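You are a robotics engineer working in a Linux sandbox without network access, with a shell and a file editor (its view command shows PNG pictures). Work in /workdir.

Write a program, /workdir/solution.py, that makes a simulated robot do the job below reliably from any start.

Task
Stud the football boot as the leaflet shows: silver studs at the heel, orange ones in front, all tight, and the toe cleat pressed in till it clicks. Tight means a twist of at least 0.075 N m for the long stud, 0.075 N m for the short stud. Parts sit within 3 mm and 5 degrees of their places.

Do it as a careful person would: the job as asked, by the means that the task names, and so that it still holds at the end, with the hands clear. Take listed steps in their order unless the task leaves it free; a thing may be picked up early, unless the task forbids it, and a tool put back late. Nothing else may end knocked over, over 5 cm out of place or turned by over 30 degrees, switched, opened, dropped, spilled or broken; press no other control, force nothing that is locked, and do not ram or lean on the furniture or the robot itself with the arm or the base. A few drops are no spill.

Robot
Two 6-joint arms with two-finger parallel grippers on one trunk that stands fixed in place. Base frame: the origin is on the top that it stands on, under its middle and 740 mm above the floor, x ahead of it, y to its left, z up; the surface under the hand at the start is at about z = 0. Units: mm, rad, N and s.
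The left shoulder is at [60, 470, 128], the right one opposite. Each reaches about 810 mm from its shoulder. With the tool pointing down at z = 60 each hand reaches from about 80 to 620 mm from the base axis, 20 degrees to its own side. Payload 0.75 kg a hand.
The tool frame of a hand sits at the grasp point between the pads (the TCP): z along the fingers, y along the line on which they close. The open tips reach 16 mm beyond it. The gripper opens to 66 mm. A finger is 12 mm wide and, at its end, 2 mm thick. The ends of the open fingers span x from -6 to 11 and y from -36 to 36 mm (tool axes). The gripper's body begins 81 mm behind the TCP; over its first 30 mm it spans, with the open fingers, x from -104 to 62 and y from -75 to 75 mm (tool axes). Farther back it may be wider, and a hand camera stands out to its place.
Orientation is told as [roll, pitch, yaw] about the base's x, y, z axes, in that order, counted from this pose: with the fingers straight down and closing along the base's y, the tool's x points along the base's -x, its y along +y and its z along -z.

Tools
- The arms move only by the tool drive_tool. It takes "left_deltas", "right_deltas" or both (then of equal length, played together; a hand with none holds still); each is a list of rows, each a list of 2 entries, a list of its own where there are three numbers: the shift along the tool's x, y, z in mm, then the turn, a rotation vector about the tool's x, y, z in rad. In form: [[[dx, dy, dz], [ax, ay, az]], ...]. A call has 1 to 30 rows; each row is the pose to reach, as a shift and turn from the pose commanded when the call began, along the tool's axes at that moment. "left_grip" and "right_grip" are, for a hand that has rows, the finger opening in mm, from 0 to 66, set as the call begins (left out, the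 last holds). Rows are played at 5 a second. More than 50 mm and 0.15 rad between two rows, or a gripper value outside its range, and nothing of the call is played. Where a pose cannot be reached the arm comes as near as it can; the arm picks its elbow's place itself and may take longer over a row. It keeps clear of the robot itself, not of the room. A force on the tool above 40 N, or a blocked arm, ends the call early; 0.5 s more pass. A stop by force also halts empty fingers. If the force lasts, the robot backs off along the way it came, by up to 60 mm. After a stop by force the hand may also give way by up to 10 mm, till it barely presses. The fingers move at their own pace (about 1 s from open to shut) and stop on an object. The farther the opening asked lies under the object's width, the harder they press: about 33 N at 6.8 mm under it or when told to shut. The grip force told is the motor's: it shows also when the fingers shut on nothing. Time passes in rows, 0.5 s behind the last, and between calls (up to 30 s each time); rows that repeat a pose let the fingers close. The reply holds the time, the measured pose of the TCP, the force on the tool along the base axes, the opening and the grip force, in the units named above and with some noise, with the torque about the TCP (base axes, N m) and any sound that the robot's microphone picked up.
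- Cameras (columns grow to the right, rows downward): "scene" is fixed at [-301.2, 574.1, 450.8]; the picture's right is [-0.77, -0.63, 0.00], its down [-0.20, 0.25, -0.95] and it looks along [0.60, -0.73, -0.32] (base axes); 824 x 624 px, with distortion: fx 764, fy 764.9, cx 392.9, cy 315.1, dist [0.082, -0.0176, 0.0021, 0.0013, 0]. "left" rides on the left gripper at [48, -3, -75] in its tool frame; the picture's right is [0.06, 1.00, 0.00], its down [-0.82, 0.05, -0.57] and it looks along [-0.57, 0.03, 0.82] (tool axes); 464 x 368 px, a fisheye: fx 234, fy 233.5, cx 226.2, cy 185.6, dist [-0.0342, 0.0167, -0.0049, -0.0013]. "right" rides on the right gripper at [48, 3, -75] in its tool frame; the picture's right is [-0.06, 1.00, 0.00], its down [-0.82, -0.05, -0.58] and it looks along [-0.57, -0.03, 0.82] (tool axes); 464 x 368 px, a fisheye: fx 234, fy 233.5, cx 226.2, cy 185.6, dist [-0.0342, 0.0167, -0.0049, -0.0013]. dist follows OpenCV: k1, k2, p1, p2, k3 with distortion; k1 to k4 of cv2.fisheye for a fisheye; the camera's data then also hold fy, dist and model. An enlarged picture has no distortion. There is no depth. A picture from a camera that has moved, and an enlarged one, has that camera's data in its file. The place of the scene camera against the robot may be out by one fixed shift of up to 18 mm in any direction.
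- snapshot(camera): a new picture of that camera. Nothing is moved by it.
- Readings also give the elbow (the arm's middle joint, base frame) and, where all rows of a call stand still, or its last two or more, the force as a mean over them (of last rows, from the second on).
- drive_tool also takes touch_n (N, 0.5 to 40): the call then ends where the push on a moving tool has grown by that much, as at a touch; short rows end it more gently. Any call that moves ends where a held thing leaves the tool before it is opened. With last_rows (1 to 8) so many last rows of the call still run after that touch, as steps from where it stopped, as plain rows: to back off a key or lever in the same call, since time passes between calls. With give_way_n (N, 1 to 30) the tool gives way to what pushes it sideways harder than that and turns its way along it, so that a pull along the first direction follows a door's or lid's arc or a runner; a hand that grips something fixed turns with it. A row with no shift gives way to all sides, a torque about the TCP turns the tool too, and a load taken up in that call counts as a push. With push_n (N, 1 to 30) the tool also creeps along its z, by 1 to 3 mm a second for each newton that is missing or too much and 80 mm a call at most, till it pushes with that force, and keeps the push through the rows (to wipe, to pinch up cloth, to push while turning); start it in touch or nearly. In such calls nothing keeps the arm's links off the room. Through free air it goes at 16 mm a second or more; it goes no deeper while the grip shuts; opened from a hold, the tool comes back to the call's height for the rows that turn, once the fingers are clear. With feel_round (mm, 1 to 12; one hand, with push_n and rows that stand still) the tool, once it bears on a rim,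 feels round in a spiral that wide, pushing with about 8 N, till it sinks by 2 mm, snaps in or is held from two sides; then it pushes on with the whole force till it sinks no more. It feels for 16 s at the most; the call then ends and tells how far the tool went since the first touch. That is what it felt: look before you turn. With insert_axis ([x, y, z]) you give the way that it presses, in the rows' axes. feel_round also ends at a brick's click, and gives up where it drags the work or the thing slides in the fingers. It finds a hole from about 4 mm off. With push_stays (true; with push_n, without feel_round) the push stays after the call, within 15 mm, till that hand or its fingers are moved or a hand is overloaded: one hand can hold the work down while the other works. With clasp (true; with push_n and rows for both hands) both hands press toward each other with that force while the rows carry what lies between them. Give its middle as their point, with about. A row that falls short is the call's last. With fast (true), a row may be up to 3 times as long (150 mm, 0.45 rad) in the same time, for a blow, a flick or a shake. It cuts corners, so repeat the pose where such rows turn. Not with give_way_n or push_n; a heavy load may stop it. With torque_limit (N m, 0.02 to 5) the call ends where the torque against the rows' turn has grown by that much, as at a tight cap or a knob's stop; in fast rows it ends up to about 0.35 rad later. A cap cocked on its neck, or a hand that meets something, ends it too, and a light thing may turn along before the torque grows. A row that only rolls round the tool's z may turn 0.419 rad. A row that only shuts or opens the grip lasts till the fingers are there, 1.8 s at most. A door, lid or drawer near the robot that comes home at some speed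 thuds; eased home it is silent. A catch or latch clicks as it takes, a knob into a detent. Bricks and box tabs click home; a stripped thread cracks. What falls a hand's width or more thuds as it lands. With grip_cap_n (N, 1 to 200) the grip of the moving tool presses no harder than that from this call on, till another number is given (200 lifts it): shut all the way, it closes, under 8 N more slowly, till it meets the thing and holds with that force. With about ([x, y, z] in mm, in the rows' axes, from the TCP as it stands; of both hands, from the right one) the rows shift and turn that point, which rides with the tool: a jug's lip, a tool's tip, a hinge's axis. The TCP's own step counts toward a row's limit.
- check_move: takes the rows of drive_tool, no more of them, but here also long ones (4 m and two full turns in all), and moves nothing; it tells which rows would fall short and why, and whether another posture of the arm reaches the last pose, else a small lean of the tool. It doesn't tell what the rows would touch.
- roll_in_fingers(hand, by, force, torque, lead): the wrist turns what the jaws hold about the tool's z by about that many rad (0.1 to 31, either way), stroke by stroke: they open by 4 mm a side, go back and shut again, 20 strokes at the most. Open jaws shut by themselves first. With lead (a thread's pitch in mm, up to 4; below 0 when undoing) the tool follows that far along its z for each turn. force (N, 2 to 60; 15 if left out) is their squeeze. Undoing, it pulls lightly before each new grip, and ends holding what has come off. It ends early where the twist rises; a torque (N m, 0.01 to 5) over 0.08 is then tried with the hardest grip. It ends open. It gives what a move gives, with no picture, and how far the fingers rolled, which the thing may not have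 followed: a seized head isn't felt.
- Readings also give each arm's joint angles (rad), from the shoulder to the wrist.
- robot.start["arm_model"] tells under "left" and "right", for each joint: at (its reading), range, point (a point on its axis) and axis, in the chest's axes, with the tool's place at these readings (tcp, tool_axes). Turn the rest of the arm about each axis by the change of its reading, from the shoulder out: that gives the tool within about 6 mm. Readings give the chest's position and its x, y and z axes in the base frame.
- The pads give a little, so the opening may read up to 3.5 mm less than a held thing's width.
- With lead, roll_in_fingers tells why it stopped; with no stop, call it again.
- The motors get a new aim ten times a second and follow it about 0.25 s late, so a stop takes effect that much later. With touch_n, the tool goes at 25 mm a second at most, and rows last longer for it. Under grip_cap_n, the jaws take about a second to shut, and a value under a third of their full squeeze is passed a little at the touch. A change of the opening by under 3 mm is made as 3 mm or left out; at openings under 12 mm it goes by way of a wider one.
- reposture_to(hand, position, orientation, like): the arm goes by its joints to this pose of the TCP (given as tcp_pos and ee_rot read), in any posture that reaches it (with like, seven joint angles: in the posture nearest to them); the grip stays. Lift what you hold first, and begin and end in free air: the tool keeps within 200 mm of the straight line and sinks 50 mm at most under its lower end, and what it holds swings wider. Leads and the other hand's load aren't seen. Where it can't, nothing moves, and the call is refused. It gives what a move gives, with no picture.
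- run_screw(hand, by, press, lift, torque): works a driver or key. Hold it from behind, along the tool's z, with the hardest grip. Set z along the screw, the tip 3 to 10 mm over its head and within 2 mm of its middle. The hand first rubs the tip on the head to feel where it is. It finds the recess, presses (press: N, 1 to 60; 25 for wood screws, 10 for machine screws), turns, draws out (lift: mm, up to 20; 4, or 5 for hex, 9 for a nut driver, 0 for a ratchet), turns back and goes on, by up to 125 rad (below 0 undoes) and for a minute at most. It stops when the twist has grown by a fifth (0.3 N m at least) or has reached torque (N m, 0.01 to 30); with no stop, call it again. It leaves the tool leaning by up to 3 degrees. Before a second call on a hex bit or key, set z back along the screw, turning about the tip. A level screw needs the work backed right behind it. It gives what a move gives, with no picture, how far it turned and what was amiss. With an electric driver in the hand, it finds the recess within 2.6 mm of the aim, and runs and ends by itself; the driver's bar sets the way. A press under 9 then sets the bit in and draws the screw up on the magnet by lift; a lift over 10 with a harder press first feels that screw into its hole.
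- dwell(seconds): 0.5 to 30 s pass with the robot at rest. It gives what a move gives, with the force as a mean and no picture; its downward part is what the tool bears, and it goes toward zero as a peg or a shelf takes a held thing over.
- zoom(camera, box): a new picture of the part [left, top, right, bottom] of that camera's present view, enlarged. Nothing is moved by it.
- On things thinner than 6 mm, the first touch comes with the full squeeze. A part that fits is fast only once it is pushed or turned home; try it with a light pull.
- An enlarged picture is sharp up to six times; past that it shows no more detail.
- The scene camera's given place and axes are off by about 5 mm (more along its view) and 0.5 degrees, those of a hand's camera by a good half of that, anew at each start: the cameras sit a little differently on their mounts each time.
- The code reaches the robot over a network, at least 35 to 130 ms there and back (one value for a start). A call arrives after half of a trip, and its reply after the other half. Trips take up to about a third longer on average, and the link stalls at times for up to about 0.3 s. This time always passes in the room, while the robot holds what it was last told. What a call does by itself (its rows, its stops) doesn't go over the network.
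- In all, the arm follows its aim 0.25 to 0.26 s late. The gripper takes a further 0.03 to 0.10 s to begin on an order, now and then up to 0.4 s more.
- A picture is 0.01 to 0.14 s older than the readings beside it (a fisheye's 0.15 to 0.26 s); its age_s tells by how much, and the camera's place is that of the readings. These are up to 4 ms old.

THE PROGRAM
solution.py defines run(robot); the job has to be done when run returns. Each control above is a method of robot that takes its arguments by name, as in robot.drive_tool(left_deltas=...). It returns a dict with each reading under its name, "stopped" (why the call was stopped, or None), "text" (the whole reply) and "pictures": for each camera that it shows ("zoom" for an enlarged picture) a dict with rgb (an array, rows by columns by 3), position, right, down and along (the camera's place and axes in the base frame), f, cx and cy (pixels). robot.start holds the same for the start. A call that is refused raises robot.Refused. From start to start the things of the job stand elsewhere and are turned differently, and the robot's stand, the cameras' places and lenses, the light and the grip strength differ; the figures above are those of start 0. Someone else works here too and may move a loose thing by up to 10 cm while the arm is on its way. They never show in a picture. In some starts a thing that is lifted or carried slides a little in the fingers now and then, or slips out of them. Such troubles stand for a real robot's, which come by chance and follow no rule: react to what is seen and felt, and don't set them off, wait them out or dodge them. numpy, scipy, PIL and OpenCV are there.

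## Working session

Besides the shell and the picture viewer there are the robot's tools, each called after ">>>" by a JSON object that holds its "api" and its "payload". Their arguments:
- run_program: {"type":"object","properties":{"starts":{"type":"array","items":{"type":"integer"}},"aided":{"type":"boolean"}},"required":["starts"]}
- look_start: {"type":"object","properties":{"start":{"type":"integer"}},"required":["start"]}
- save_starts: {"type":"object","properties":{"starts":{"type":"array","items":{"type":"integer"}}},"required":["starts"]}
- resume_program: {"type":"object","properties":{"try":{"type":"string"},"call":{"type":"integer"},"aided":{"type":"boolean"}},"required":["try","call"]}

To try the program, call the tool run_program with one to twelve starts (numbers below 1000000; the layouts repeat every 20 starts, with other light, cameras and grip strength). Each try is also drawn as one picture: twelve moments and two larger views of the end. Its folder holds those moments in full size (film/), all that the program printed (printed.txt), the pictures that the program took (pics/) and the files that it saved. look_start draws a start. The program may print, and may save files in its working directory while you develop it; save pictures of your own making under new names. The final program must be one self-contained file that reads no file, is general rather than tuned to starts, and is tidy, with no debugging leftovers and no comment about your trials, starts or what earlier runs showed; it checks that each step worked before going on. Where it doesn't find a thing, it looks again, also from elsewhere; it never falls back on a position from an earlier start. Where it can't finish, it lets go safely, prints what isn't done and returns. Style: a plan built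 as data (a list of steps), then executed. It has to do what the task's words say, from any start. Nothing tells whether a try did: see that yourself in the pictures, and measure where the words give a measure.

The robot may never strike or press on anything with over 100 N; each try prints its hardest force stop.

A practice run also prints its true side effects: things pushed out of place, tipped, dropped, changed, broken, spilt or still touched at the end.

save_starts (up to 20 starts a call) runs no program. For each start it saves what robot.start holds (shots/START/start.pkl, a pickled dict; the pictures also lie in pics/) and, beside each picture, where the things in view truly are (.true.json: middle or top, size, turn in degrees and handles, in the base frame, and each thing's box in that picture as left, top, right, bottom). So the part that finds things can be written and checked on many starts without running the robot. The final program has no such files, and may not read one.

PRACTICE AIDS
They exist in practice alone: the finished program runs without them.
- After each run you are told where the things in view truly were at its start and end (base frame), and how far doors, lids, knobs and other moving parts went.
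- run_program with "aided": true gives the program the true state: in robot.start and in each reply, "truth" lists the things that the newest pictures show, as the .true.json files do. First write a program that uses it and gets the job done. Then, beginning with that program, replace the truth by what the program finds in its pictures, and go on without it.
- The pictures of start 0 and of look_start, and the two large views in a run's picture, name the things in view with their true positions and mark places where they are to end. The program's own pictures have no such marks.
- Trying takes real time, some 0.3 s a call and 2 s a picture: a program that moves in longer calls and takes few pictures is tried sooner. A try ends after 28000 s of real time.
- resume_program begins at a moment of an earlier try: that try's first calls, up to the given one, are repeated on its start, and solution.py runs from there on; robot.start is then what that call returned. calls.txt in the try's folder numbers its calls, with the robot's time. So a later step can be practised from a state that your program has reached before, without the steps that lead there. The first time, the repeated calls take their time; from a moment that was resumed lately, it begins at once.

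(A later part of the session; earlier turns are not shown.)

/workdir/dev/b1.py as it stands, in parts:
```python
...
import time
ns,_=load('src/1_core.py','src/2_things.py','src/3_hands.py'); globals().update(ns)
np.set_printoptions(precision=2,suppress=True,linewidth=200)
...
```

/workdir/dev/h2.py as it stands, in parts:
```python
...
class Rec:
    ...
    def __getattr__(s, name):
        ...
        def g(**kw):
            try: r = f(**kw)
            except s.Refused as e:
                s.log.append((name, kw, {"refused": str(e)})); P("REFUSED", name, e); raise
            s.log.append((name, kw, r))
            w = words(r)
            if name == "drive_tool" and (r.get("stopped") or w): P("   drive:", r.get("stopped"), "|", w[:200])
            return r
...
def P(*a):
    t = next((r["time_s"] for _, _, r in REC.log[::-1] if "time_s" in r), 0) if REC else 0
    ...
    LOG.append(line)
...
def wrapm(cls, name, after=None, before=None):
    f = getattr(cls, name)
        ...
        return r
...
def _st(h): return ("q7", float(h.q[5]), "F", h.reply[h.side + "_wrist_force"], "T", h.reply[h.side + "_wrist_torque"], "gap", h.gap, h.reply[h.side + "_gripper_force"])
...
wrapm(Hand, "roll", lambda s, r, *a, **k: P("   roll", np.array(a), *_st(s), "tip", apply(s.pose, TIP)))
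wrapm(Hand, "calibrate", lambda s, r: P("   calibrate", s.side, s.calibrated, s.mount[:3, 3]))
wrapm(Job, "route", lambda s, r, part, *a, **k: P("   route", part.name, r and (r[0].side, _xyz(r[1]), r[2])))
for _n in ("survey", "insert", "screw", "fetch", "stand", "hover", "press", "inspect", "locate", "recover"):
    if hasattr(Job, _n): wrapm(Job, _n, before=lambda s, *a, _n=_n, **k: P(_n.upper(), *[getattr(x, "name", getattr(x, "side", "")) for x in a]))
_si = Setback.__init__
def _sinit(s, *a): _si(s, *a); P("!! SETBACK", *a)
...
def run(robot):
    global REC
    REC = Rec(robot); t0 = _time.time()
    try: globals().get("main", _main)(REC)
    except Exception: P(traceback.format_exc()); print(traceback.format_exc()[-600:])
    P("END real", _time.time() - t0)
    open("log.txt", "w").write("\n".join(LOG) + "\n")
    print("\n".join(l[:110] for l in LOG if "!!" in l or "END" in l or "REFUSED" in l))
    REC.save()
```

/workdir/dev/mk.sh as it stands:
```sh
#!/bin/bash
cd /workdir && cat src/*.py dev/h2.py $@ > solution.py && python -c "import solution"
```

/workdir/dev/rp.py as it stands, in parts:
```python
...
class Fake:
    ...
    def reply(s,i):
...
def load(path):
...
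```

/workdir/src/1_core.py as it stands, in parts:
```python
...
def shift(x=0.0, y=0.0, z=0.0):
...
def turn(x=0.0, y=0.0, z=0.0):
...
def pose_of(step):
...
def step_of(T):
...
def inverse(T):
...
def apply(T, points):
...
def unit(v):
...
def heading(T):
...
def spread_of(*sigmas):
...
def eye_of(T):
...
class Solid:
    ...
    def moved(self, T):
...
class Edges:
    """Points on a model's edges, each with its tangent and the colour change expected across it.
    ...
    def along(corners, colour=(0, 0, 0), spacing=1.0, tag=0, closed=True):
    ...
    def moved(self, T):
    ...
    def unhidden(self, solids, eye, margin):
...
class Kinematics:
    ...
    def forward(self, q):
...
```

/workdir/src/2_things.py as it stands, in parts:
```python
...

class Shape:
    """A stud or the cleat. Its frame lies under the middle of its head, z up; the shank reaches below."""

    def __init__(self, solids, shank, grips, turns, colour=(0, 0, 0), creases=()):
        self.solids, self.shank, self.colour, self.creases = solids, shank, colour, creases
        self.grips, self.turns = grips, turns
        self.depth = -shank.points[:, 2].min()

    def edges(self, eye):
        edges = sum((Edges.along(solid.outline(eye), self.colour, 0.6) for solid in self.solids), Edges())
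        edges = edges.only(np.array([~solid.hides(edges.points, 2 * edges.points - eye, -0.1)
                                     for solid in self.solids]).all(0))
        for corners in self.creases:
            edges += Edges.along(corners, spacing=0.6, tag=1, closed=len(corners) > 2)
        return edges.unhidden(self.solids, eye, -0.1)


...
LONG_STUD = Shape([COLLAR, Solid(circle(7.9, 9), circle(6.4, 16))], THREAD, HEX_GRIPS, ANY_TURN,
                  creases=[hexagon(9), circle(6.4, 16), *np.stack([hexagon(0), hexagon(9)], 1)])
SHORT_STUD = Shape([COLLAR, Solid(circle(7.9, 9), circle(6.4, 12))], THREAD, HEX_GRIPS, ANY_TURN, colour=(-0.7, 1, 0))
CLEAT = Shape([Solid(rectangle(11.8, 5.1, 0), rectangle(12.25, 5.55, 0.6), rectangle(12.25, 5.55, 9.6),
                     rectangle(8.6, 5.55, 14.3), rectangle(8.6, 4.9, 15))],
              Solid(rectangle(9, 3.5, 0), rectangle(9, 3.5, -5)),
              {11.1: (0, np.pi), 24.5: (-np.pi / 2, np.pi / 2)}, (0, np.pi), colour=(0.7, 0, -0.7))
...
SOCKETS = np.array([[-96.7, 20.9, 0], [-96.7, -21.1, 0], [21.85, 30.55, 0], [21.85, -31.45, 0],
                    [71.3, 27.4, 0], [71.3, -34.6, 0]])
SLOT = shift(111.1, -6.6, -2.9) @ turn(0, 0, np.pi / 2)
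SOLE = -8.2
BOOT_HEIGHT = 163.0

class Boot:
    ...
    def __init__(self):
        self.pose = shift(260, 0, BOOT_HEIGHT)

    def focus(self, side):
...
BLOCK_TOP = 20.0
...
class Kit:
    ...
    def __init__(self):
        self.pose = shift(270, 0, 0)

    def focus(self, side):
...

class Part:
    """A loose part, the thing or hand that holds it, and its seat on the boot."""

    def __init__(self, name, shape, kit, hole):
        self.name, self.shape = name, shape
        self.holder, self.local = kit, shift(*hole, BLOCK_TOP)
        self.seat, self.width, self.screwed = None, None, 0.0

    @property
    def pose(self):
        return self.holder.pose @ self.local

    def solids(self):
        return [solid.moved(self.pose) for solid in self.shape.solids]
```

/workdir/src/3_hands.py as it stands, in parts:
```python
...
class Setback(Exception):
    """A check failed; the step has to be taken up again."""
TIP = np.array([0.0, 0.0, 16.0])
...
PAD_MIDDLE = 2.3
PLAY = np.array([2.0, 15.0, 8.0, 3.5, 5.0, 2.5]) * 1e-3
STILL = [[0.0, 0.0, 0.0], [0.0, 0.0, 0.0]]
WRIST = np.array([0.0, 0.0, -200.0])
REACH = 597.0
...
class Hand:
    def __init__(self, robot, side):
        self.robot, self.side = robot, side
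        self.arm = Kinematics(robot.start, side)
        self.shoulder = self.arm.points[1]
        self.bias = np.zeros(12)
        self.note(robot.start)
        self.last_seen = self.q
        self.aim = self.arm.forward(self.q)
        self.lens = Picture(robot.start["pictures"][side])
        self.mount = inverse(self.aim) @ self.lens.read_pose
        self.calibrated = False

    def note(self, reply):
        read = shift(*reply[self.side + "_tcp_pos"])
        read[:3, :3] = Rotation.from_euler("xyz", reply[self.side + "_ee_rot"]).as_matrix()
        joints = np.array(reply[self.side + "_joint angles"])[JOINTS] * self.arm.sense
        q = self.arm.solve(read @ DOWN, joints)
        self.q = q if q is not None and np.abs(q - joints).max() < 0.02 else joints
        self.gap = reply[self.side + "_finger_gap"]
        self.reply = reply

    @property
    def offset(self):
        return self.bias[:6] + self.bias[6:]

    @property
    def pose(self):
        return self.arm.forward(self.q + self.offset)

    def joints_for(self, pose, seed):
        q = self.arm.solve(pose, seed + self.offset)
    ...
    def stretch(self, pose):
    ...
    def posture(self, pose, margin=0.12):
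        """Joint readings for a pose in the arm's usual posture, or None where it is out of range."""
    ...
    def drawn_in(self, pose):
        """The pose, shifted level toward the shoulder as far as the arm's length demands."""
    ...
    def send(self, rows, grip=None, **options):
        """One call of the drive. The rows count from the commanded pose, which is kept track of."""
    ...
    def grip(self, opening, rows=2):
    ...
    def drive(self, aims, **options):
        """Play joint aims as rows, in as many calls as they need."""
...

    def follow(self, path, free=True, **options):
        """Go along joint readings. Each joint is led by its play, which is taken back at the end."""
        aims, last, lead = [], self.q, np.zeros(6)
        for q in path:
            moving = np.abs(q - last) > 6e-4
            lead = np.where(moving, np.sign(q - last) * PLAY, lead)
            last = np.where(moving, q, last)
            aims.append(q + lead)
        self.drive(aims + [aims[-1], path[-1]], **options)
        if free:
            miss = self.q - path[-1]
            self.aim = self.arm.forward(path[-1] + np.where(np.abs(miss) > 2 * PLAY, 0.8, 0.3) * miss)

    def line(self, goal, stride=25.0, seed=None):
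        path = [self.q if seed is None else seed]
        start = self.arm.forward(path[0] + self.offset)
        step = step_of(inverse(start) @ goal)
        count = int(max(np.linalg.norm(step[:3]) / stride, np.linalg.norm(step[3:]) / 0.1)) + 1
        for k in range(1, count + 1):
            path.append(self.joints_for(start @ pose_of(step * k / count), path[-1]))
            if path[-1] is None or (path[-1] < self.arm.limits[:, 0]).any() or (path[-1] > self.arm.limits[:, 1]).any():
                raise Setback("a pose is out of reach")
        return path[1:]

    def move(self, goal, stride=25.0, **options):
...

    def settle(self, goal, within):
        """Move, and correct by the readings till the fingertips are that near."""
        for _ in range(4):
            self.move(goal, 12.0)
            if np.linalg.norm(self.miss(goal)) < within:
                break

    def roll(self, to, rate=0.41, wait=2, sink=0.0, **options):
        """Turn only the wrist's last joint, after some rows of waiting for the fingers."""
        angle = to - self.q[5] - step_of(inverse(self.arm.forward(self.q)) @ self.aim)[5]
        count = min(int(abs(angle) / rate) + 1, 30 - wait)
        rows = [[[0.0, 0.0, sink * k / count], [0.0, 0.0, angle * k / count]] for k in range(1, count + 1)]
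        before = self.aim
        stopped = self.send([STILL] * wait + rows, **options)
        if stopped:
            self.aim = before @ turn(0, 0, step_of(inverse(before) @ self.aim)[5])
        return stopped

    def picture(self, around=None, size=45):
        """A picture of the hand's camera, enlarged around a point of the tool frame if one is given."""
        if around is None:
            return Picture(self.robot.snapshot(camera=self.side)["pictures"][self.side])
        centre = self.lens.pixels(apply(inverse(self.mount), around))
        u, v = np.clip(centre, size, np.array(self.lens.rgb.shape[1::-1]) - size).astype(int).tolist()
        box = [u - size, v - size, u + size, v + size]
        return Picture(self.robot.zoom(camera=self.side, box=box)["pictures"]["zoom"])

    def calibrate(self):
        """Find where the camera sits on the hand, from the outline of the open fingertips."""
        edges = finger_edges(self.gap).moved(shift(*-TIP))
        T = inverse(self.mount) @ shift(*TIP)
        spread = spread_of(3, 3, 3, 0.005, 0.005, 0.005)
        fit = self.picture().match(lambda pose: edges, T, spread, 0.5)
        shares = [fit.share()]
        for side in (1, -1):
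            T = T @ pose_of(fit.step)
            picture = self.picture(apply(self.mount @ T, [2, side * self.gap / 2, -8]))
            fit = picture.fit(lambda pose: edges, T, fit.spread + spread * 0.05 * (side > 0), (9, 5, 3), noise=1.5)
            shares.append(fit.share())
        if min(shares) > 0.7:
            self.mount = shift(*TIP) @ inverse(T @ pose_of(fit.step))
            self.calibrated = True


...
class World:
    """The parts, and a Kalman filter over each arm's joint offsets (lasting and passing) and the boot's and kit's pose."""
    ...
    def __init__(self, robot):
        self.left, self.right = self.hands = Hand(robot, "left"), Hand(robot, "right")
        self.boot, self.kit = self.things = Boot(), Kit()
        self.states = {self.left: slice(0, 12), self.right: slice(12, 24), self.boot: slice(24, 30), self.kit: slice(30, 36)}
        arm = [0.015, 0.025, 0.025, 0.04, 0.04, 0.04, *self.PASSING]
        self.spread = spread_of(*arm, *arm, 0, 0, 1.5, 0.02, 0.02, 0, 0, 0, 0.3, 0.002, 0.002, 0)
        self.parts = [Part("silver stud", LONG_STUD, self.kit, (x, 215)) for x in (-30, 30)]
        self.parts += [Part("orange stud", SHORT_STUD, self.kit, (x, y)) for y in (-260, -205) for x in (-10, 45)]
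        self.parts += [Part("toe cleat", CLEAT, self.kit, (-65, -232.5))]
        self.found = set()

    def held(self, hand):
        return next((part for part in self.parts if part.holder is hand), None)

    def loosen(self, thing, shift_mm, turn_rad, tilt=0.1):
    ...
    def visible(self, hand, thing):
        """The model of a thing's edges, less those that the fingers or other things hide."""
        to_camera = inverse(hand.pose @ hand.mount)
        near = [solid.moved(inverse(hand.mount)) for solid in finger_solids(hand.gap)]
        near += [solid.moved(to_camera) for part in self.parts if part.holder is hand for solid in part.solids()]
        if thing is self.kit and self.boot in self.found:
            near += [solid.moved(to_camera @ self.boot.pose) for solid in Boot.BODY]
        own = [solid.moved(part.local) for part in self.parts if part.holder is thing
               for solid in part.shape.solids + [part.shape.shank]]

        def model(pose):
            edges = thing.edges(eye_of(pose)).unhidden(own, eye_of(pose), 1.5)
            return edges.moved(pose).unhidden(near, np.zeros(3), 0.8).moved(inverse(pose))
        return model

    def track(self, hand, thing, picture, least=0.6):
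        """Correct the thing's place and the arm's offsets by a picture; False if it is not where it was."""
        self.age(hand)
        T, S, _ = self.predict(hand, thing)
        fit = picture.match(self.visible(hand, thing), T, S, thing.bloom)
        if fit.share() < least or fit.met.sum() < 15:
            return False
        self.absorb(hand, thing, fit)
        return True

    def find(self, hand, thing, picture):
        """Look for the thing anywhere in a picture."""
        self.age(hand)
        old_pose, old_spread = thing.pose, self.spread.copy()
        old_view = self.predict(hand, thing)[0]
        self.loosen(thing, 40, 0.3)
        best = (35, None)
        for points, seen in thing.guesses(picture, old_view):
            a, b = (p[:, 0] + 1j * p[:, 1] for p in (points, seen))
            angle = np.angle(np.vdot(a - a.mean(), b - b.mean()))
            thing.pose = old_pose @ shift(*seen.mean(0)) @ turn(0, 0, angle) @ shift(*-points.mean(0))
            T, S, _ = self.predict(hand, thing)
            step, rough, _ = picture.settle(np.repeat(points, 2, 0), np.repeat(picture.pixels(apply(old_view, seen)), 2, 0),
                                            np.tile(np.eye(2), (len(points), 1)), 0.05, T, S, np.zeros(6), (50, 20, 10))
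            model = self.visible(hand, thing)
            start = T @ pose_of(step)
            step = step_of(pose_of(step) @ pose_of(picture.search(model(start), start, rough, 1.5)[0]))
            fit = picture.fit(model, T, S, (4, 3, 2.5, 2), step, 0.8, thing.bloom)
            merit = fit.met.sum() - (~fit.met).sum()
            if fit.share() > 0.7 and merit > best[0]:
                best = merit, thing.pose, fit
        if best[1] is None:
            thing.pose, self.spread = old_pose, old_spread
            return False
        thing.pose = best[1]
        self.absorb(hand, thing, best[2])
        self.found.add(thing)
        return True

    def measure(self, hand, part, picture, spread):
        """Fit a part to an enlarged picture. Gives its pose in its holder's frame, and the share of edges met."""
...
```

```bash
cd /workdir && python - <<'EOF'
p='src/2_things.py'; s=open(p).read()
s=s.replace('''    def edges(self, eye):
        edges = sum((Edges.along(solid.outline(eye), self.colour, 0.6) for solid in self.solids), Edges())
''','''    def edges(self, eye, spacing=0.6, tag=0):
        edges = sum((Edges.along(solid.outline(eye), self.colour, spacing, tag) for solid in self.solids), Edges())
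''').replace("Edges.along(corners, spacing=0.6, tag=1,","Edges.along(corners, spacing=spacing, tag=tag + 1,")
s=s.replace('''        self.pose = shift(260, 0, BOOT_HEIGHT)
''','''        self.pose, self.state = shift(260, 0, BOOT_HEIGHT), UNKNOWN
''').replace('''        self.pose = shift(270, 0, 0)
''','''        self.pose, self.state = shift(270, 0, 0), UNKNOWN
''')
s=s.replace('''class Shape:''','''UNKNOWN, KNOWN, LOOSE, STANDING, FAST, CHECKED = "unknown", "known", "loose", "standing", "fast", "checked"


class Shape:''')
old=s[s.index("class Part:"):s.index("    @property\n    def pose")]
s=s.replace(old,'''class Part:
    """A loose part, the thing or hand that holds it, and the seats on the boot that it is meant for."""

    def __init__(self, name, shape, kit, hole, seats):
        self.name, self.shape, self.seats = name, shape, seats
        self.holder, self.local = kit, shift(*hole, BLOCK_TOP)
        self.state, self.seat, self.width = LOOSE, None, None

''')
s=s.replace('''SOLE = -8.2
''','''HEEL_SEATS, FRONT_SEATS = [shift(*place) for place in SOCKETS[:2]], [shift(*place) for place in SOCKETS[2:]]
SOLE = -8.2
''')
open(p,'w').write(s)

p='src/3_hands.py'; s=open(p).read()
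s=s.replace("PLAY = np.array([2.0, 15.0, 8.0, 3.5, 5.0, 2.5]) * 1e-3\n","")
s=s.replace("        self.calibrated = False\n","        self.name, self.state = side + \" hand\", UNKNOWN\n")
old=s[s.index("    def follow(self"):s.index("    def line(self")]
s=s.replace(old,'''    def play(self, q):
        """How far each joint stays behind its aim; the shoulder's friction grows with the load."""
        arm = apply(self.arm.forward(q), WRIST) - self.shoulder
        return np.array([2.5, max(0.045 * np.linalg.norm(arm[:2]), 14), 9.0, 3.5, 5.0, 2.5]) * 1e-3

    def follow(self, path, free=True, **options):
        """Go along joint readings. Each joint is led by its play, which is taken back at the end."""
        aims, start, last, lead = [], self.q, self.q, np.zeros(6)
        for q in path:
            moving = np.abs(q - last) > 6e-4
            lead = np.where(moving, np.sign(q - last) * self.play(q), lead)
            last = np.where(moving, q, last)
            aims.append(q + lead)
        self.drive(aims + [aims[-1]] * (1 + (len(path) > 1)) + [path[-1]], **options)
        if free:
            miss = self.q - path[-1]
            telling = (np.abs(miss) > self.play(self.q)) | (np.abs(self.q - start) > 0.15)
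            self.aim = self.arm.forward(path[-1] + np.where(telling, 0.7, 0.3) * miss)

''')
old=s[s.index("    def settle(self, goal"):s.index("    def picture(self")]
s=s.replace(old,'''    def settle(self, goal, within):
        """Move, and correct by the readings till the fingertips are that near."""
        for _ in range(4):
            turned = np.linalg.norm(step_of(inverse(self.pose) @ goal)[3:])
            if np.linalg.norm(self.miss(goal) * [1, 1, 0.7]) < within and turned < 0.04:
                break
            self.move(goal, 12.0)

    def roll(self, to, rate=0.41, wait=2, sink=0.0, **options):
        """Turn only the wrist's last joint, after some rows of waiting for the fingers."""
        angle = to - self.q[5] - step_of(inverse(self.arm.forward(self.q)) @ self.aim)[5]
        count = min(int(abs(angle) / rate) + 1, 29 - wait)
        rows = [[[0.0, 0.0, sink * k / count], [0.0, 0.0, angle * k / count]] for k in range(1, count + 1)]
        before = self.aim
        stopped = self.send([STILL] * wait + rows + rows[-1:], **options)
        return stopped

''').replace("        before = self.aim\n        stopped = self.send([STILL] * wait + rows + rows[-1:], **options)\n        return stopped\n","        return self.send([STILL] * wait + rows + rows[-1:], **options)\n")
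s=s.replace('''        if min(shares) > 0.7:
            self.mount = shift(*TIP) @ inverse(T @ pose_of(fit.step))
            self.calibrated = True
''','''        if min(shares) < 0.7:
            return False
        self.mount = shift(*TIP) @ inverse(T @ pose_of(fit.step))
        return True
''')
old=s[s.index("        self.parts = [Part("):s.index("    def held(self")]
s=s.replace(old,'''        self.parts = [Part("silver stud", LONG_STUD, self.kit, (x, 215), HEEL_SEATS) for x in (-30, 30)]
        self.parts += [Part("orange stud", SHORT_STUD, self.kit, (x, y), FRONT_SEATS)
                       for y in (-260, -205) for x in (-10, 45)]
        self.parts += [Part("toe cleat", CLEAT, self.kit, (-65, -232.5), [SLOT])]

''')
s=s.replace("thing is self.kit and self.boot in self.found","thing is self.kit and self.boot.state == KNOWN")
s=s.replace("        self.found.add(thing)\n","        thing.state = KNOWN\n")
old=s[s.index("        own = [solid.moved(part.local)"):s.index("    def track(self")]
s=s.replace(old,'''        own = {part: [solid.moved(part.local) for solid in part.shape.solids + [part.shape.shank]]
               for part in self.parts if part.holder is thing}

        def model(pose):
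            eye = eye_of(pose)
            edges = thing.edges(eye).unhidden(sum(own.values(), []), eye, 1.5)
            for part in own:
                distance = np.linalg.norm(eye - part.local[:3, 3])
                if any(part.shape.colour) and part.state != STANDING and distance < 330:
                    outline = part.shape.edges(apply(inverse(part.local), eye), distance / 90, tag=4).moved(part.local)
                    edges += outline.unhidden([own[other][0] for other in own if other is not part], eye, 1.5)
            return edges.moved(pose).unhidden(near, np.zeros(3), 0.8).moved(inverse(pose))
        return model

''')
open(p,'w').write(s)
EOF
cat > src/4_job.py <<'EOF'


# ----------------------------------------------------------------- the job

CLEAR = 215.0
LEANS = np.radians([0, 8, -8, 15, -15, 22, 28, -22, 33, -28, 38])
VIEWS = [(0, 0, 0.0), (0, 80, 0.5), (0, -80, -0.5), (-90, 0, 0.0), (80, 0, 0.0), (-60, 0, -1.0), (-60, 0, 1.0)]
REST = 5.0
PITCH = 0.8
FLAT = np.pi / 3
ROLL_END = 2.93
TORQUE = 0.13
PUSH = 26.0


def grasp(yaw, lean):
    """The tool's pose in a part's frame, with the pads on its flats."""
    beyond = (3 - 5 * abs(np.sin(lean))) / np.cos(lean)
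    return turn(0, 0, yaw) @ shift(0, 0, 4.5) @ DOWN @ turn(0, lean, 0) @ shift(-PAD_MIDDLE, 0, beyond - TIP[2])


def up(height, pose):
    return shift(0, 0, height) @ pose


def upright(pose):
    return shift(*pose[:3, 3]) @ turn(0, 0, heading(pose))


class Job:
    def __init__(self, robot):
        self.world = World(robot)
        self.boot, self.kit = self.world.things

    # Getting about

    @staticmethod
    def raised(hand, pose):
        return hand.drawn_in(up(max(CLEAR - apply(pose, TIP)[2], 0), pose))

    def rise(self, hand):
        if apply(hand.pose, TIP)[2] < CLEAR - 10:
            path = hand.line(hand.drawn_in(up(22, hand.pose)), 8.0)
            hand.follow(path + hand.line(self.raised(hand, hand.pose), 40.0, path[-1]))

    def swing(self, hand, pose, **options):
        """Go over everything to the clear height above a pose."""
        self.rise(hand)
        end = hand.posture(self.raised(hand, pose), 0.03)
        if end is None:
            raise Setback("a place is out of reach")
        path = []
        for q in np.linspace(hand.q, end, int(np.abs(end - hand.q).max() / 0.11) + 2)[1:]:
            lifted = hand.joints_for(self.raised(hand, hand.arm.forward(q + hand.offset)), q)
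            path.append(q if lifted is None else lifted)
        hand.follow(path, **options)

    def park(self, hand):
        place = shift(330, 450 * np.sign(hand.shoulder[1]), 270) @ DOWN
        if np.linalg.norm(hand.miss(place)) > 60:
            self.swing(hand, place)

    def travel(self, hand, pose, **options):
        self.park(self.world.left if hand is self.world.right else self.world.right)
        self.swing(hand, pose, **options)

    def nearest(self, place):
        return min(self.world.hands, key=lambda hand: np.linalg.norm(hand.shoulder - place))

    # Looking

    def look(self, hand, thing):
        """Bring a thing's place up to date; the step is planned anew if it has moved."""
        world, before, picture = self.world, thing.pose, hand.picture()
        if not world.track(hand, thing, picture):
            world.loosen(thing, 6, 0.04)
            if not (world.track(hand, thing, picture) or world.find(hand, thing, picture)):
                thing.state = UNKNOWN
                raise Setback(f"the {thing.name} is not where it was")
        if np.linalg.norm(thing.pose[:3, 3] - before[:3, 3]) > 25:
            raise Setback(f"the {thing.name} has moved")

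    def examine(self, hand, part, spread, least=0.6):
        """Measure a part in an enlarged picture; False if it isn't seen there."""
        picture = hand.picture(apply(inverse(hand.pose) @ part.pose, [0, 0, 8]))
        local, share = self.world.measure(hand, part, picture, spread)
        if share >= least:
            part.local = local if part.holder is hand else upright(local)
        return share >= least

    def check_hold(self, hand, part):
        """Make sure that the part is between the fingers, and measure how it sits there."""
        axes = block_diag(part.local[:3, :3], part.local[:3, :3])
        if hand.gap < part.width - 4.5:
            part.holder, part.state = None, UNKNOWN
            raise Setback(f"the {part.name} is not between the fingers")
        if not self.examine(hand, part, axes.T @ spread_of(1.5, 0.4, 1.5, 0.01, 0.06, 0.01) @ axes):
            raise Setback(f"the {part.name} is not seen well between the fingers")

    def off_seat(self, part, seat):
        """How far a part is beside its seat, and how far above it."""
        place = (inverse(self.boot.pose @ seat) @ part.pose)[:3, 3]
        return np.linalg.norm(place[:2]), place[2]

    # Choosing hands and holds

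    def strain(self, hand, pose, part, thing):
        """How awkward it is to work at a pose: infinite where it can't be done."""
        if hand.stretch(up(25, pose)) > REACH:
            return np.inf
        q = hand.posture(pose)
        clearance = -1 if q is None else self.world.clearance(pose, part)
        if clearance < 5 or hand.posture(self.raised(hand, pose), 0.06) is None:
            return np.inf
        looking_away = pose[:2, 0] @ unit(thing.focus(hand.side)[:2] - pose[:2, 3])
        return max(25 - clearance, 0) ** 2 / 300 + 0.03 * abs(q[5]) + 0.1 * (1 + looking_away)

    def best_turn(self, hand, part, seat, hold):
        """The least awkward of the turns in which a part, held like that, fits its seat."""
        seats = [seat @ turn(0, 0, angle) for angle in part.shape.turns]
        costs = [self.strain(hand, self.boot.pose @ each @ up(REST, hold), part, self.boot) for each in seats]
        return min(costs), seats[int(np.argmin(costs))]

    def route(self, part, seat):
        """The hand, hold and grip width with which a part is best carried to a seat, or None."""
        least, best = np.inf, None
        for lean in LEANS:
            leaning = 1.5 * max(lean, -1.6 * lean)
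            for hand in self.world.hands if leaning < least else ():
                for width, yaws in part.shape.grips.items():
                    holds = [grasp(yaw, lean) for yaw in yaws]
                    costs = [self.strain(hand, part.pose @ hold, part, part.holder) for hold in holds]
                    cost, hold = leaning + min(costs) + width / 100, holds[int(np.argmin(costs))]
                    if cost < least:
                        cost += self.best_turn(hand, part, seat, hold)[0]
                    if cost < least:
                        least, best = cost, (hand, hold, width)
        return best

    def stopovers(self, part):
        """Places on the boot where a part can wait for the other hand, the nearest first."""
        if part.shape is CLEAT:
            places = [shift(x, 0, SOLE) @ turn(0, 0, yaw) for x in (-45, -20) for yaw in (0, np.pi / 2)]
        else:
            places = [seat for seat in HEEL_SEATS + FRONT_SEATS if all(seat is not other.seat for other in self.world.parts)]
        return sorted(places, key=lambda place: np.linalg.norm((self.boot.pose @ place - part.pose)[:3, 3]))

    # Carrying

    def fetch(self, part, hand, hold, width):
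        thing = part.holder
        self.travel(hand, part.pose @ hold, grip=width + 14)
        self.look(hand, thing)
        for height in (90, 24):
            if apply(hand.pose, TIP)[2] > part.pose[2, 3] + height + 15:
                hand.move(hand.drawn_in(up(height, part.pose @ hold)), 30.0)
                self.look(hand, thing)
        if not self.examine(hand, part, spread_of(3, 3, 1, 0.01, 0.01, 0.05)):
            raise Setback(f"the {part.name} is not where it was")
        hand.settle(part.pose @ hold, 1.2)
        if self.examine(hand, part, spread_of(1.5, 1.5, 1, 0.005, 0.005, 0.03)):
            hand.settle(part.pose @ hold, 0.9)
        hand.grip(max(width - 11, 0), 4)
        if abs(hand.gap - width + 1) > 2.5:
            raise Setback(f"the {part.name} is not gripped by its flats")
        part.holder, part.local, part.width = hand, inverse(hold), width
        self.rise(hand)
        self.check_hold(hand, part)

    def enter(self, part, seat):
        """Lower the held part's shank into the mouth of a seat. Gives the seat, turned as suits the arm."""
        hand = part.holder
        cost, seat = self.best_turn(hand, part, seat, inverse(part.local))
        if cost == np.inf:
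            raise Setback(f"the {part.name}'s seat is out of reach")

        def over(height):
            return self.boot.pose @ seat @ up(height, inverse(part.local))
        self.travel(hand, over(0))
        self.look(hand, self.boot)
        hand.move(hand.drawn_in(over(26)))
        self.check_hold(hand, part)
        self.look(hand, self.boot)
        for _ in range(3):
            hand.settle(over(part.shape.depth + 3), 0.6)
            self.look(hand, self.boot)
            if self.off_seat(part, seat)[0] < 0.8:
                break
        hand.move(over(part.shape.depth - 3), 2.0, free=False)
        self.look(hand, self.boot)
        self.check_hold(hand, part)
        beside, above = self.off_seat(part, seat)
        if beside > 1.8 or above > REST + 1.3:
            raise Setback(f"the {part.name} has not gone into its seat")
        return seat

    def release(self, part, local):
        hand = part.holder
        hand.grip(part.width + 12)
        part.holder, part.local = self.boot, local
        self.rise(hand)

    def push(self, hand, rows=14):
        """Press straight into the boot; True if it clicked."""
        hand.send([STILL] * rows, push_n=PUSH, insert_axis=(-hand.pose[:3, :3].T @ self.boot.pose[:3, 2]).tolist())
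        self.world.loosen(self.boot, 2, 0.01)
        return "click" in hand.reply["text"]

    # Working from above

    def overhead(self, hand, part, lean, roll):
        """The tool around a part on the boot, leaning toward the shoulder, on the flats nearest to a wrist roll."""
        centre = apply(part.pose, [0, 0, 5])
        sideways = np.cross([0, 0, 1], unit((hand.shoulder - centre) * [1, 1, 0]))
        pose = shift(*centre) @ turn(*lean * sideways) @ shift(*-centre) @ part.pose @ shift(0, 0, 2) @ DOWN @ shift(*-TIP)
        q = hand.posture(pose, -0.2)
        if q is None or hand.stretch(up(12, pose)) > REACH + 3:
            return None
        return pose @ turn(0, 0, np.round((roll - q[5]) / FLAT) * FLAT)

    def stand_over(self, part, roll, **options):
        """Bring the nearer hand over a part on the boot. Gives the hand and a function for its working pose."""
        hand = self.nearest(part.pose[:3, 3])
        leans = np.radians(np.arange(0, 25))
        lean = next((lean for lean in leans if self.overhead(hand, part, lean, 0) is not None), None)
        if lean is None:
            raise Setback(f"the {part.name} is out of reach")

        def goal():
            poses = (self.overhead(hand, part, each, hand.q[5]) for each in lean + leans[:6])
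            return next((pose for pose in poses if pose is not None), hand.pose)
        self.travel(hand, self.overhead(hand, part, lean, roll), **options)
        self.look(hand, self.boot)
        hand.move(hand.drawn_in(up(22, goal())))
        self.look(hand, self.boot)
        if not self.examine(hand, part, spread_of(2, 2, 1.5, 0.02, 0.02, 0.12)):
            raise Setback(f"the {part.name} does not stand in its seat")
        return hand, goal

    def stroke(self, hand, stud, to, rate, grip):
        """Grip a stud, turn it, let go and roll back. Gives the angle, and whether the torque stopped it."""
        start = hand.q[5]
        stopped = hand.roll(to, rate, 3, PITCH * (to - start) / (2 * np.pi), grip=grip, torque_limit=TORQUE)
        angle, gripped = hand.q[5] - start, 13.5 < hand.gap < 17.5
        stud.local = stud.local @ shift(0, 0, -PITCH * angle / (2 * np.pi)) @ turn(0, 0, -angle)
        back = FLAT * min(5 if not stopped else 1, int((hand.q[5] + ROLL_END) / FLAT))
        hand.roll(hand.q[5] - back, grip=26)
        if not gripped or (stopped and "torque" not in stopped):
            raise Setback(stopped or f"the {stud.name} is not gripped by its flats")
        if not self.examine(hand, stud, spread_of(1, 1, 0.7, 0.01, 0.01, 0.1)):
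            raise Setback(f"the {stud.name} does not stand in its seat")
        return angle, bool(stopped)

    # The steps

    def calibrate(self, hand):
        if not hand.calibrate():
            hand.move(hand.drawn_in(shift(-15, 35 * np.sign(hand.shoulder[1])) @ hand.pose @ turn(0, 0, 0.5)), grip=66)
            raise Setback(f"the {hand.name}'s fingertips are not seen well")
        hand.state = KNOWN

    def locate(self, thing):
        hand = self.world.right if self.world.held(self.world.right) else self.world.left
        for dx, dy, swerve in VIEWS:
            target = thing.focus(hand.side) + [dx, dy, 0]
            toward = target - hand.shoulder
            height = max(target[2] + 120, 260)
            self.travel(hand, shift(*target[:2], height) @ turn(0, 0, np.arctan2(toward[1], toward[0]) + swerve)
                        @ shift(-0.3 * (height - target[2])) @ DOWN)
            if self.world.find(hand, thing, hand.picture()):
                return
        raise Setback(f"the {thing.name} is not found")

    def insert(self, part):
        if part.seat is None:
            free = [seat for seat in part.seats if all(seat is not other.seat for other in self.world.parts)]
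            shoulder = self.nearest(part.pose[:3, 3]).shoulder
            part.seat = max(free, key=lambda seat: np.linalg.norm((self.boot.pose @ seat)[:3, 3] - shoulder))
        target = part.seat
        if part.holder not in self.world.hands:
            ways = ((seat, self.route(part, seat)) for seat in [part.seat] + self.stopovers(part))
            target, way = next((each for each in ways if each[1]), (None, None))
            if way is None:
                raise Setback(f"no way is found to carry the {part.name}")
            self.fetch(part, *way)
        hand = part.holder
        seat = self.enter(part, target)
        if target is not part.seat:
            self.release(part, seat @ shift(0, 0, REST))
        elif part.shape is CLEAT:
            clicked = self.push(hand)
            self.release(part, seat @ shift(0, 0, 0 if clicked else 2))
            part.state = FAST if clicked else STANDING
        else:
            self.release(part, seat @ shift(0, 0, REST))
            part.state = STANDING

    def screw(self, stud):
        hand, goal = self.stand_over(stud, ROLL_END - 5 * FLAT, grip=28)
        to_go = self.off_seat(stud, stud.seat)[1] / PITCH * 2 * np.pi
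        firm = False
        for _ in range(16):
            hand.settle(goal(), 0.9)
            if firm:
                angle, stopped = self.stroke(hand, stud, min(hand.q[5] + 0.6, ROLL_END), 0.03, 5)
            else:
                angle, stopped = self.stroke(hand, stud, ROLL_END, 0.41 if to_go > 11 else 0.21, 10)
            if firm and stopped:
                break
            to_go, firm = to_go - angle, stopped
        else:
            raise Setback(f"the {stud.name} does not get tight")
        self.world.loosen(self.boot, 1.5, 0.01)
        self.rise(hand)
        stud.local, stud.state = stud.seat @ turn(0, 0, heading(stud.local)), FAST

    def press(self, cleat):
        raise Setback("not yet")

    def inspect(self, part):
        hand, _ = self.stand_over(part, 0.0, grip=40)
        beside, above = self.off_seat(part, part.seat)
        if beside > 2 or above > 1.3:
            part.state = STANDING
            raise Setback(f"the {part.name} is not home")
        part.state = CHECKED

    def recover(self):
        """Let go of whatever isn't being carried, and get clear."""
        for hand in self.world.hands:
            if not self.world.held(hand) and hand.gap < 24:
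                hand.grip(28)
            self.rise(hand)
        for thing in self.world.things:
            self.world.loosen(thing, 3, 0.02)

    def finish(self):
        for hand in self.world.hands:
            self.park(hand)


# ----------------------------------------------------------------- the plan

class Step(NamedTuple):
    verb: str
    subject: object
    due_when: str


def make_plan(world):
    *studs, cleat = world.parts
    plan = [Step("calibrate", hand, UNKNOWN) for hand in world.hands]
    plan += [Step("locate", thing, UNKNOWN) for thing in world.things]
    for stud in studs:
        plan += [Step("insert", stud, LOOSE), Step("screw", stud, STANDING)]
    plan += [Step("insert", cleat, LOOSE), Step("press", cleat, STANDING)]
    return plan + [Step("inspect", part, FAST) for part in world.parts]


def run(robot):
    job = Job(robot)
    plan = make_plan(job.world)
    setbacks = dict.fromkeys(plan, 0)
    while step := next((step for step in plan if step.subject.state == step.due_when and setbacks[step] < 3), None):
        try:
            getattr(job, step.verb)(step.subject)
        except (Setback, robot.Refused) as reason:
            print(f"{step.verb} {step.subject.name}: {reason}")
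            setbacks[step] += 1
            job.recover()
    job.finish()
    for part in job.world.parts:
        if part.state != CHECKED:
            print(f"Not done: a {part.name} is {part.state}.")
EOF
python - <<'EOF'
p='/workdir/dev/h2.py'; s=open(p).read()
s=s.replace('s.side, s.calibrated, s.mount','s.side, r, s.mount')
s=s.replace('("survey", "insert", "screw", "fetch", "stand", "hover", "press", "inspect", "locate", "recover")','("insert", "screw", "fetch", "enter", "press", "inspect", "locate", "recover", "seek")')
s=s.replace('''_si = Setback''','''wrapm(Job, "off_seat", lambda s, r, *a: P("   off_seat", np.array(r)))
wrapm(Job, "push", lambda s, r, h, *a: P("   push", r, *_st(h)))
_si = Setback''')
s=s.replace('''P("   drive:", r.get("stopped"), "|", w[:200])''','''P("   drive:", w.replace("; the commanded pose is now the measured one", "")[:200])''')
s=s.replace('''    print("\\n".join(l[:110] for l in LOG if "!!" in l or "END" in l or "REFUSED" in l))
''','''    print(LOG[-1])
''')
open(p,'w').write(s)
EOF
dev/mk.sh
```

```text
(no output)
```

>>> {"api": "run_program", "payload": {"starts": [0,1,13,18], "aided": true}}

```text
start 0: the program ran to its end; ended at 856 s after 495 calls; force stops 0; side effects: none; picture: runs/018_start0/film.png
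truly, at the start (base frame, mm): mounted football boot middle [220.0, 5.0, 85.0], turned -65.0 degrees; long stud middle [255.0, 240.0, 25.0], turned -90.0 degrees; long stud middle [195.0, 240.0, 25.0], turned -90.0 degrees; short stud middle [270.0, -180.0, 23.0], turned -90.0 degrees; short stud middle [215.0, -180.0, 23.0], turned -90.0 degrees; short stud middle [270.0, -235.0, 23.0], turned -90.0 degrees; short stud middle [215.0, -235.0, 23.0], turned -90.0 degrees; toe cleat middle [160.0, -207.0, 24.0], turned -90.0 degrees; stud kit board middle [225.0, 25.0, 10.0], turned -90.0 degrees; stud leaflet middle [520.0, 25.0, 133.0], turned -90.0 degrees
truly, at the end (base frame, mm): mounted football boot middle [218.0, 3.0, 85.0], turned -66.0 degrees; long stud middle [198.0, 100.0, 168.0], turned -51.0 degrees; long stud middle [160.0, 83.0, 168.0], turned -156.0 degrees; short stud middle [215.0, -76.0, 166.0], turned 54.0 degrees; short stud middle [198.0, -30.0, 166.0], turned 9.0 degrees; short stud middle [272.0, -51.0, 166.0], turned -22.0 degrees; short stud middle [255.0, -5.0, 166.0], turned -111.0 degrees; toe cleat middle [256.0, -101.0, 164.0], turned -67.0 degrees
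press toe cleat: not yet
press toe cleat: not yet
press toe cleat: not yet
Not done: a toe cleat is standing.
 495  855.9 END real 865.31

start 1: the program ran to its end; ended at 937 s after 567 calls; force stops 1, the hardest at 40 N; side effects: none; picture: runs/018_start1/film.png
truly, at the start (base frame, mm): mounted football boot middle [305.0, -25.0, 85.0], turned -90.0 degrees; long stud middle [355.0, 190.0, 25.0], turned -90.0 degrees; long stud middle [295.0, 190.0, 25.0], turned -90.0 degrees; short stud middle [370.0, -230.0, 23.0], turned -90.0 degrees; short stud middle [315.0, -230.0, 23.0], turned -90.0 degrees; short stud middle [370.0, -285.0, 23.0], turned -90.0 degrees; short stud middle [315.0, -285.0, 23.0], turned -90.0 degrees; toe cleat middle [260.0, -257.0, 24.0], turned -90.0 degrees; stud kit board middle [325.0, -25.0, 10.0], turned -90.0 degrees; stud leaflet middle [620.0, -25.0, 133.0], turned -90.0 degrees
truly, at the end (base frame, mm): mounted football boot middle [301.0, -25.0, 85.0], turned -91.0 degrees; long stud middle [281.0, 72.0, 168.0], turned 135.0 degrees; long stud middle [323.0, 71.0, 168.0], turned 61.0 degrees; short stud middle [266.0, -96.0, 166.0], turned 29.0 degrees; short stud middle [328.0, -97.0, 166.0], turned 135.0 degrees; short stud middle [270.0, -46.0, 166.0], turned 1.0 degrees; short stud middle [332.0, -47.0, 166.0], turned -16.0 degrees; toe cleat middle [293.0, -136.0, 164.0], turned -91.0 degrees
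insert orange stud: stopped in row 5 (right hand): the force on the tool passed its limit at 40 N (the readings are from after the stop); the commanded pose is now the measured one
press toe cleat: not yet
press toe cleat: not yet
press toe cleat: not yet
Not done: a toe cleat is standing.
 567  937.4 END real 917.36

start 13: the program ran to its end; ended at 1027 s after 565 calls; force stops 0; side effects: boot cleat is still touched; picture: runs/018_start13/film.png
truly, at the start (base frame, mm): mounted football boot middle [277.0, 84.0, 85.0], turned 9.0 degrees; long stud middle [305.0, 190.0, 25.0], turned -90.0 degrees; long stud middle [245.0, 190.0, 25.0], turned -90.0 degrees; short stud middle [320.0, -230.0, 23.0], turned -90.0 degrees; short stud middle [265.0, -230.0, 23.0], turned -90.0 degrees; short stud middle [320.0, -285.0, 23.0], turned -90.0 degrees; short stud middle [265.0, -285.0, 23.0], turned -90.0 degrees; toe cleat middle [210.0, -257.0, 24.0], turned -90.0 degrees; stud kit board middle [275.0, -25.0, 10.0], turned -90.0 degrees; stud leaflet middle [570.0, -26.0, 133.0], turned -88.0 degrees
truly, at the end (base frame, mm): mounted football boot middle [272.0, 99.0, 85.0], turned 6.0 degrees; long stud middle [174.0, 110.0, 168.0], turned -159.0 degrees; long stud middle [178.0, 68.0, 168.0], turned 157.0 degrees; short stud middle [297.0, 70.0, 166.0], turned -110.0 degrees; short stud middle [346.0, 72.0, 166.0], turned 170.0 degrees; short stud middle [290.0, 132.0, 166.0], turned -115.0 degrees; short stud middle [340.0, 134.0, 166.0], turned -71.0 degrees; toe cleat middle [330.0, -450.0, 247.0], turned 179.0 degrees
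insert toe cleat: the toe cleat has not gone into its seat
insert toe cleat: the toe cleat's seat is out of reach
insert toe cleat: the toe cleat's seat is out of reach
Not done: a toe cleat is loose.
 565 1027.1 END real 974.39

start 18: the program ran to its end; ended at 1014 s after 596 calls; force stops 0; side effects: none; picture: runs/018_start18/film.png
truly, at the start (base frame, mm): mounted football boot middle [233.0, -57.0, 83.0], turned 162.0 degrees; long stud middle [305.0, 190.0, 25.0], turned -90.0 degrees; long stud middle [245.0, 190.0, 25.0], turned -90.0 degrees; short stud middle [320.0, -230.0, 23.0], turned -90.0 degrees; short stud middle [265.0, -230.0, 23.0], turned -90.0 degrees; short stud middle [320.0, -285.0, 23.0], turned -90.0 degrees; short stud middle [265.0, -285.0, 23.0], turned -90.0 degrees; toe cleat middle [210.0, -257.0, 24.0], turned -90.0 degrees; stud kit board middle [275.0, -25.0, 10.0], turned -90.0 degrees; stud leaflet middle [570.0, -19.0, 133.0], turned -92.0 degrees
truly, at the end (base frame, mm): mounted football boot middle [218.0, -79.0, 83.0], turned 167.0 degrees; long stud middle [316.0, -81.0, 168.0], turned -178.0 degrees; long stud middle [306.0, -122.0, 168.0], turned 32.0 degrees; short stud middle [189.0, -105.0, 164.0], turned 62.0 degrees; short stud middle [141.0, -90.0, 164.0], turned -57.0 degrees; short stud middle [203.0, -44.0, 164.0], turned 48.0 degrees; short stud middle [155.0, -30.0, 164.0], turned 123.0 degrees; toe cleat middle [110.0, -48.0, 163.0], turned -11.0 degrees
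calibrate left hand: the left hand's fingertips are not seen well
calibrate left hand: the left hand's fingertips are not seen well
insert silver stud: the silver stud has not gone into its seat
insert toe cleat: the toe cleat is not seen well between the fingers
insert toe cleat: the toe cleat has not gone into its seat
insert toe cleat: the toe cleat has not gone into its seat
Not done: a toe cleat is loose.
 596 1013.7 END real 974.02
```

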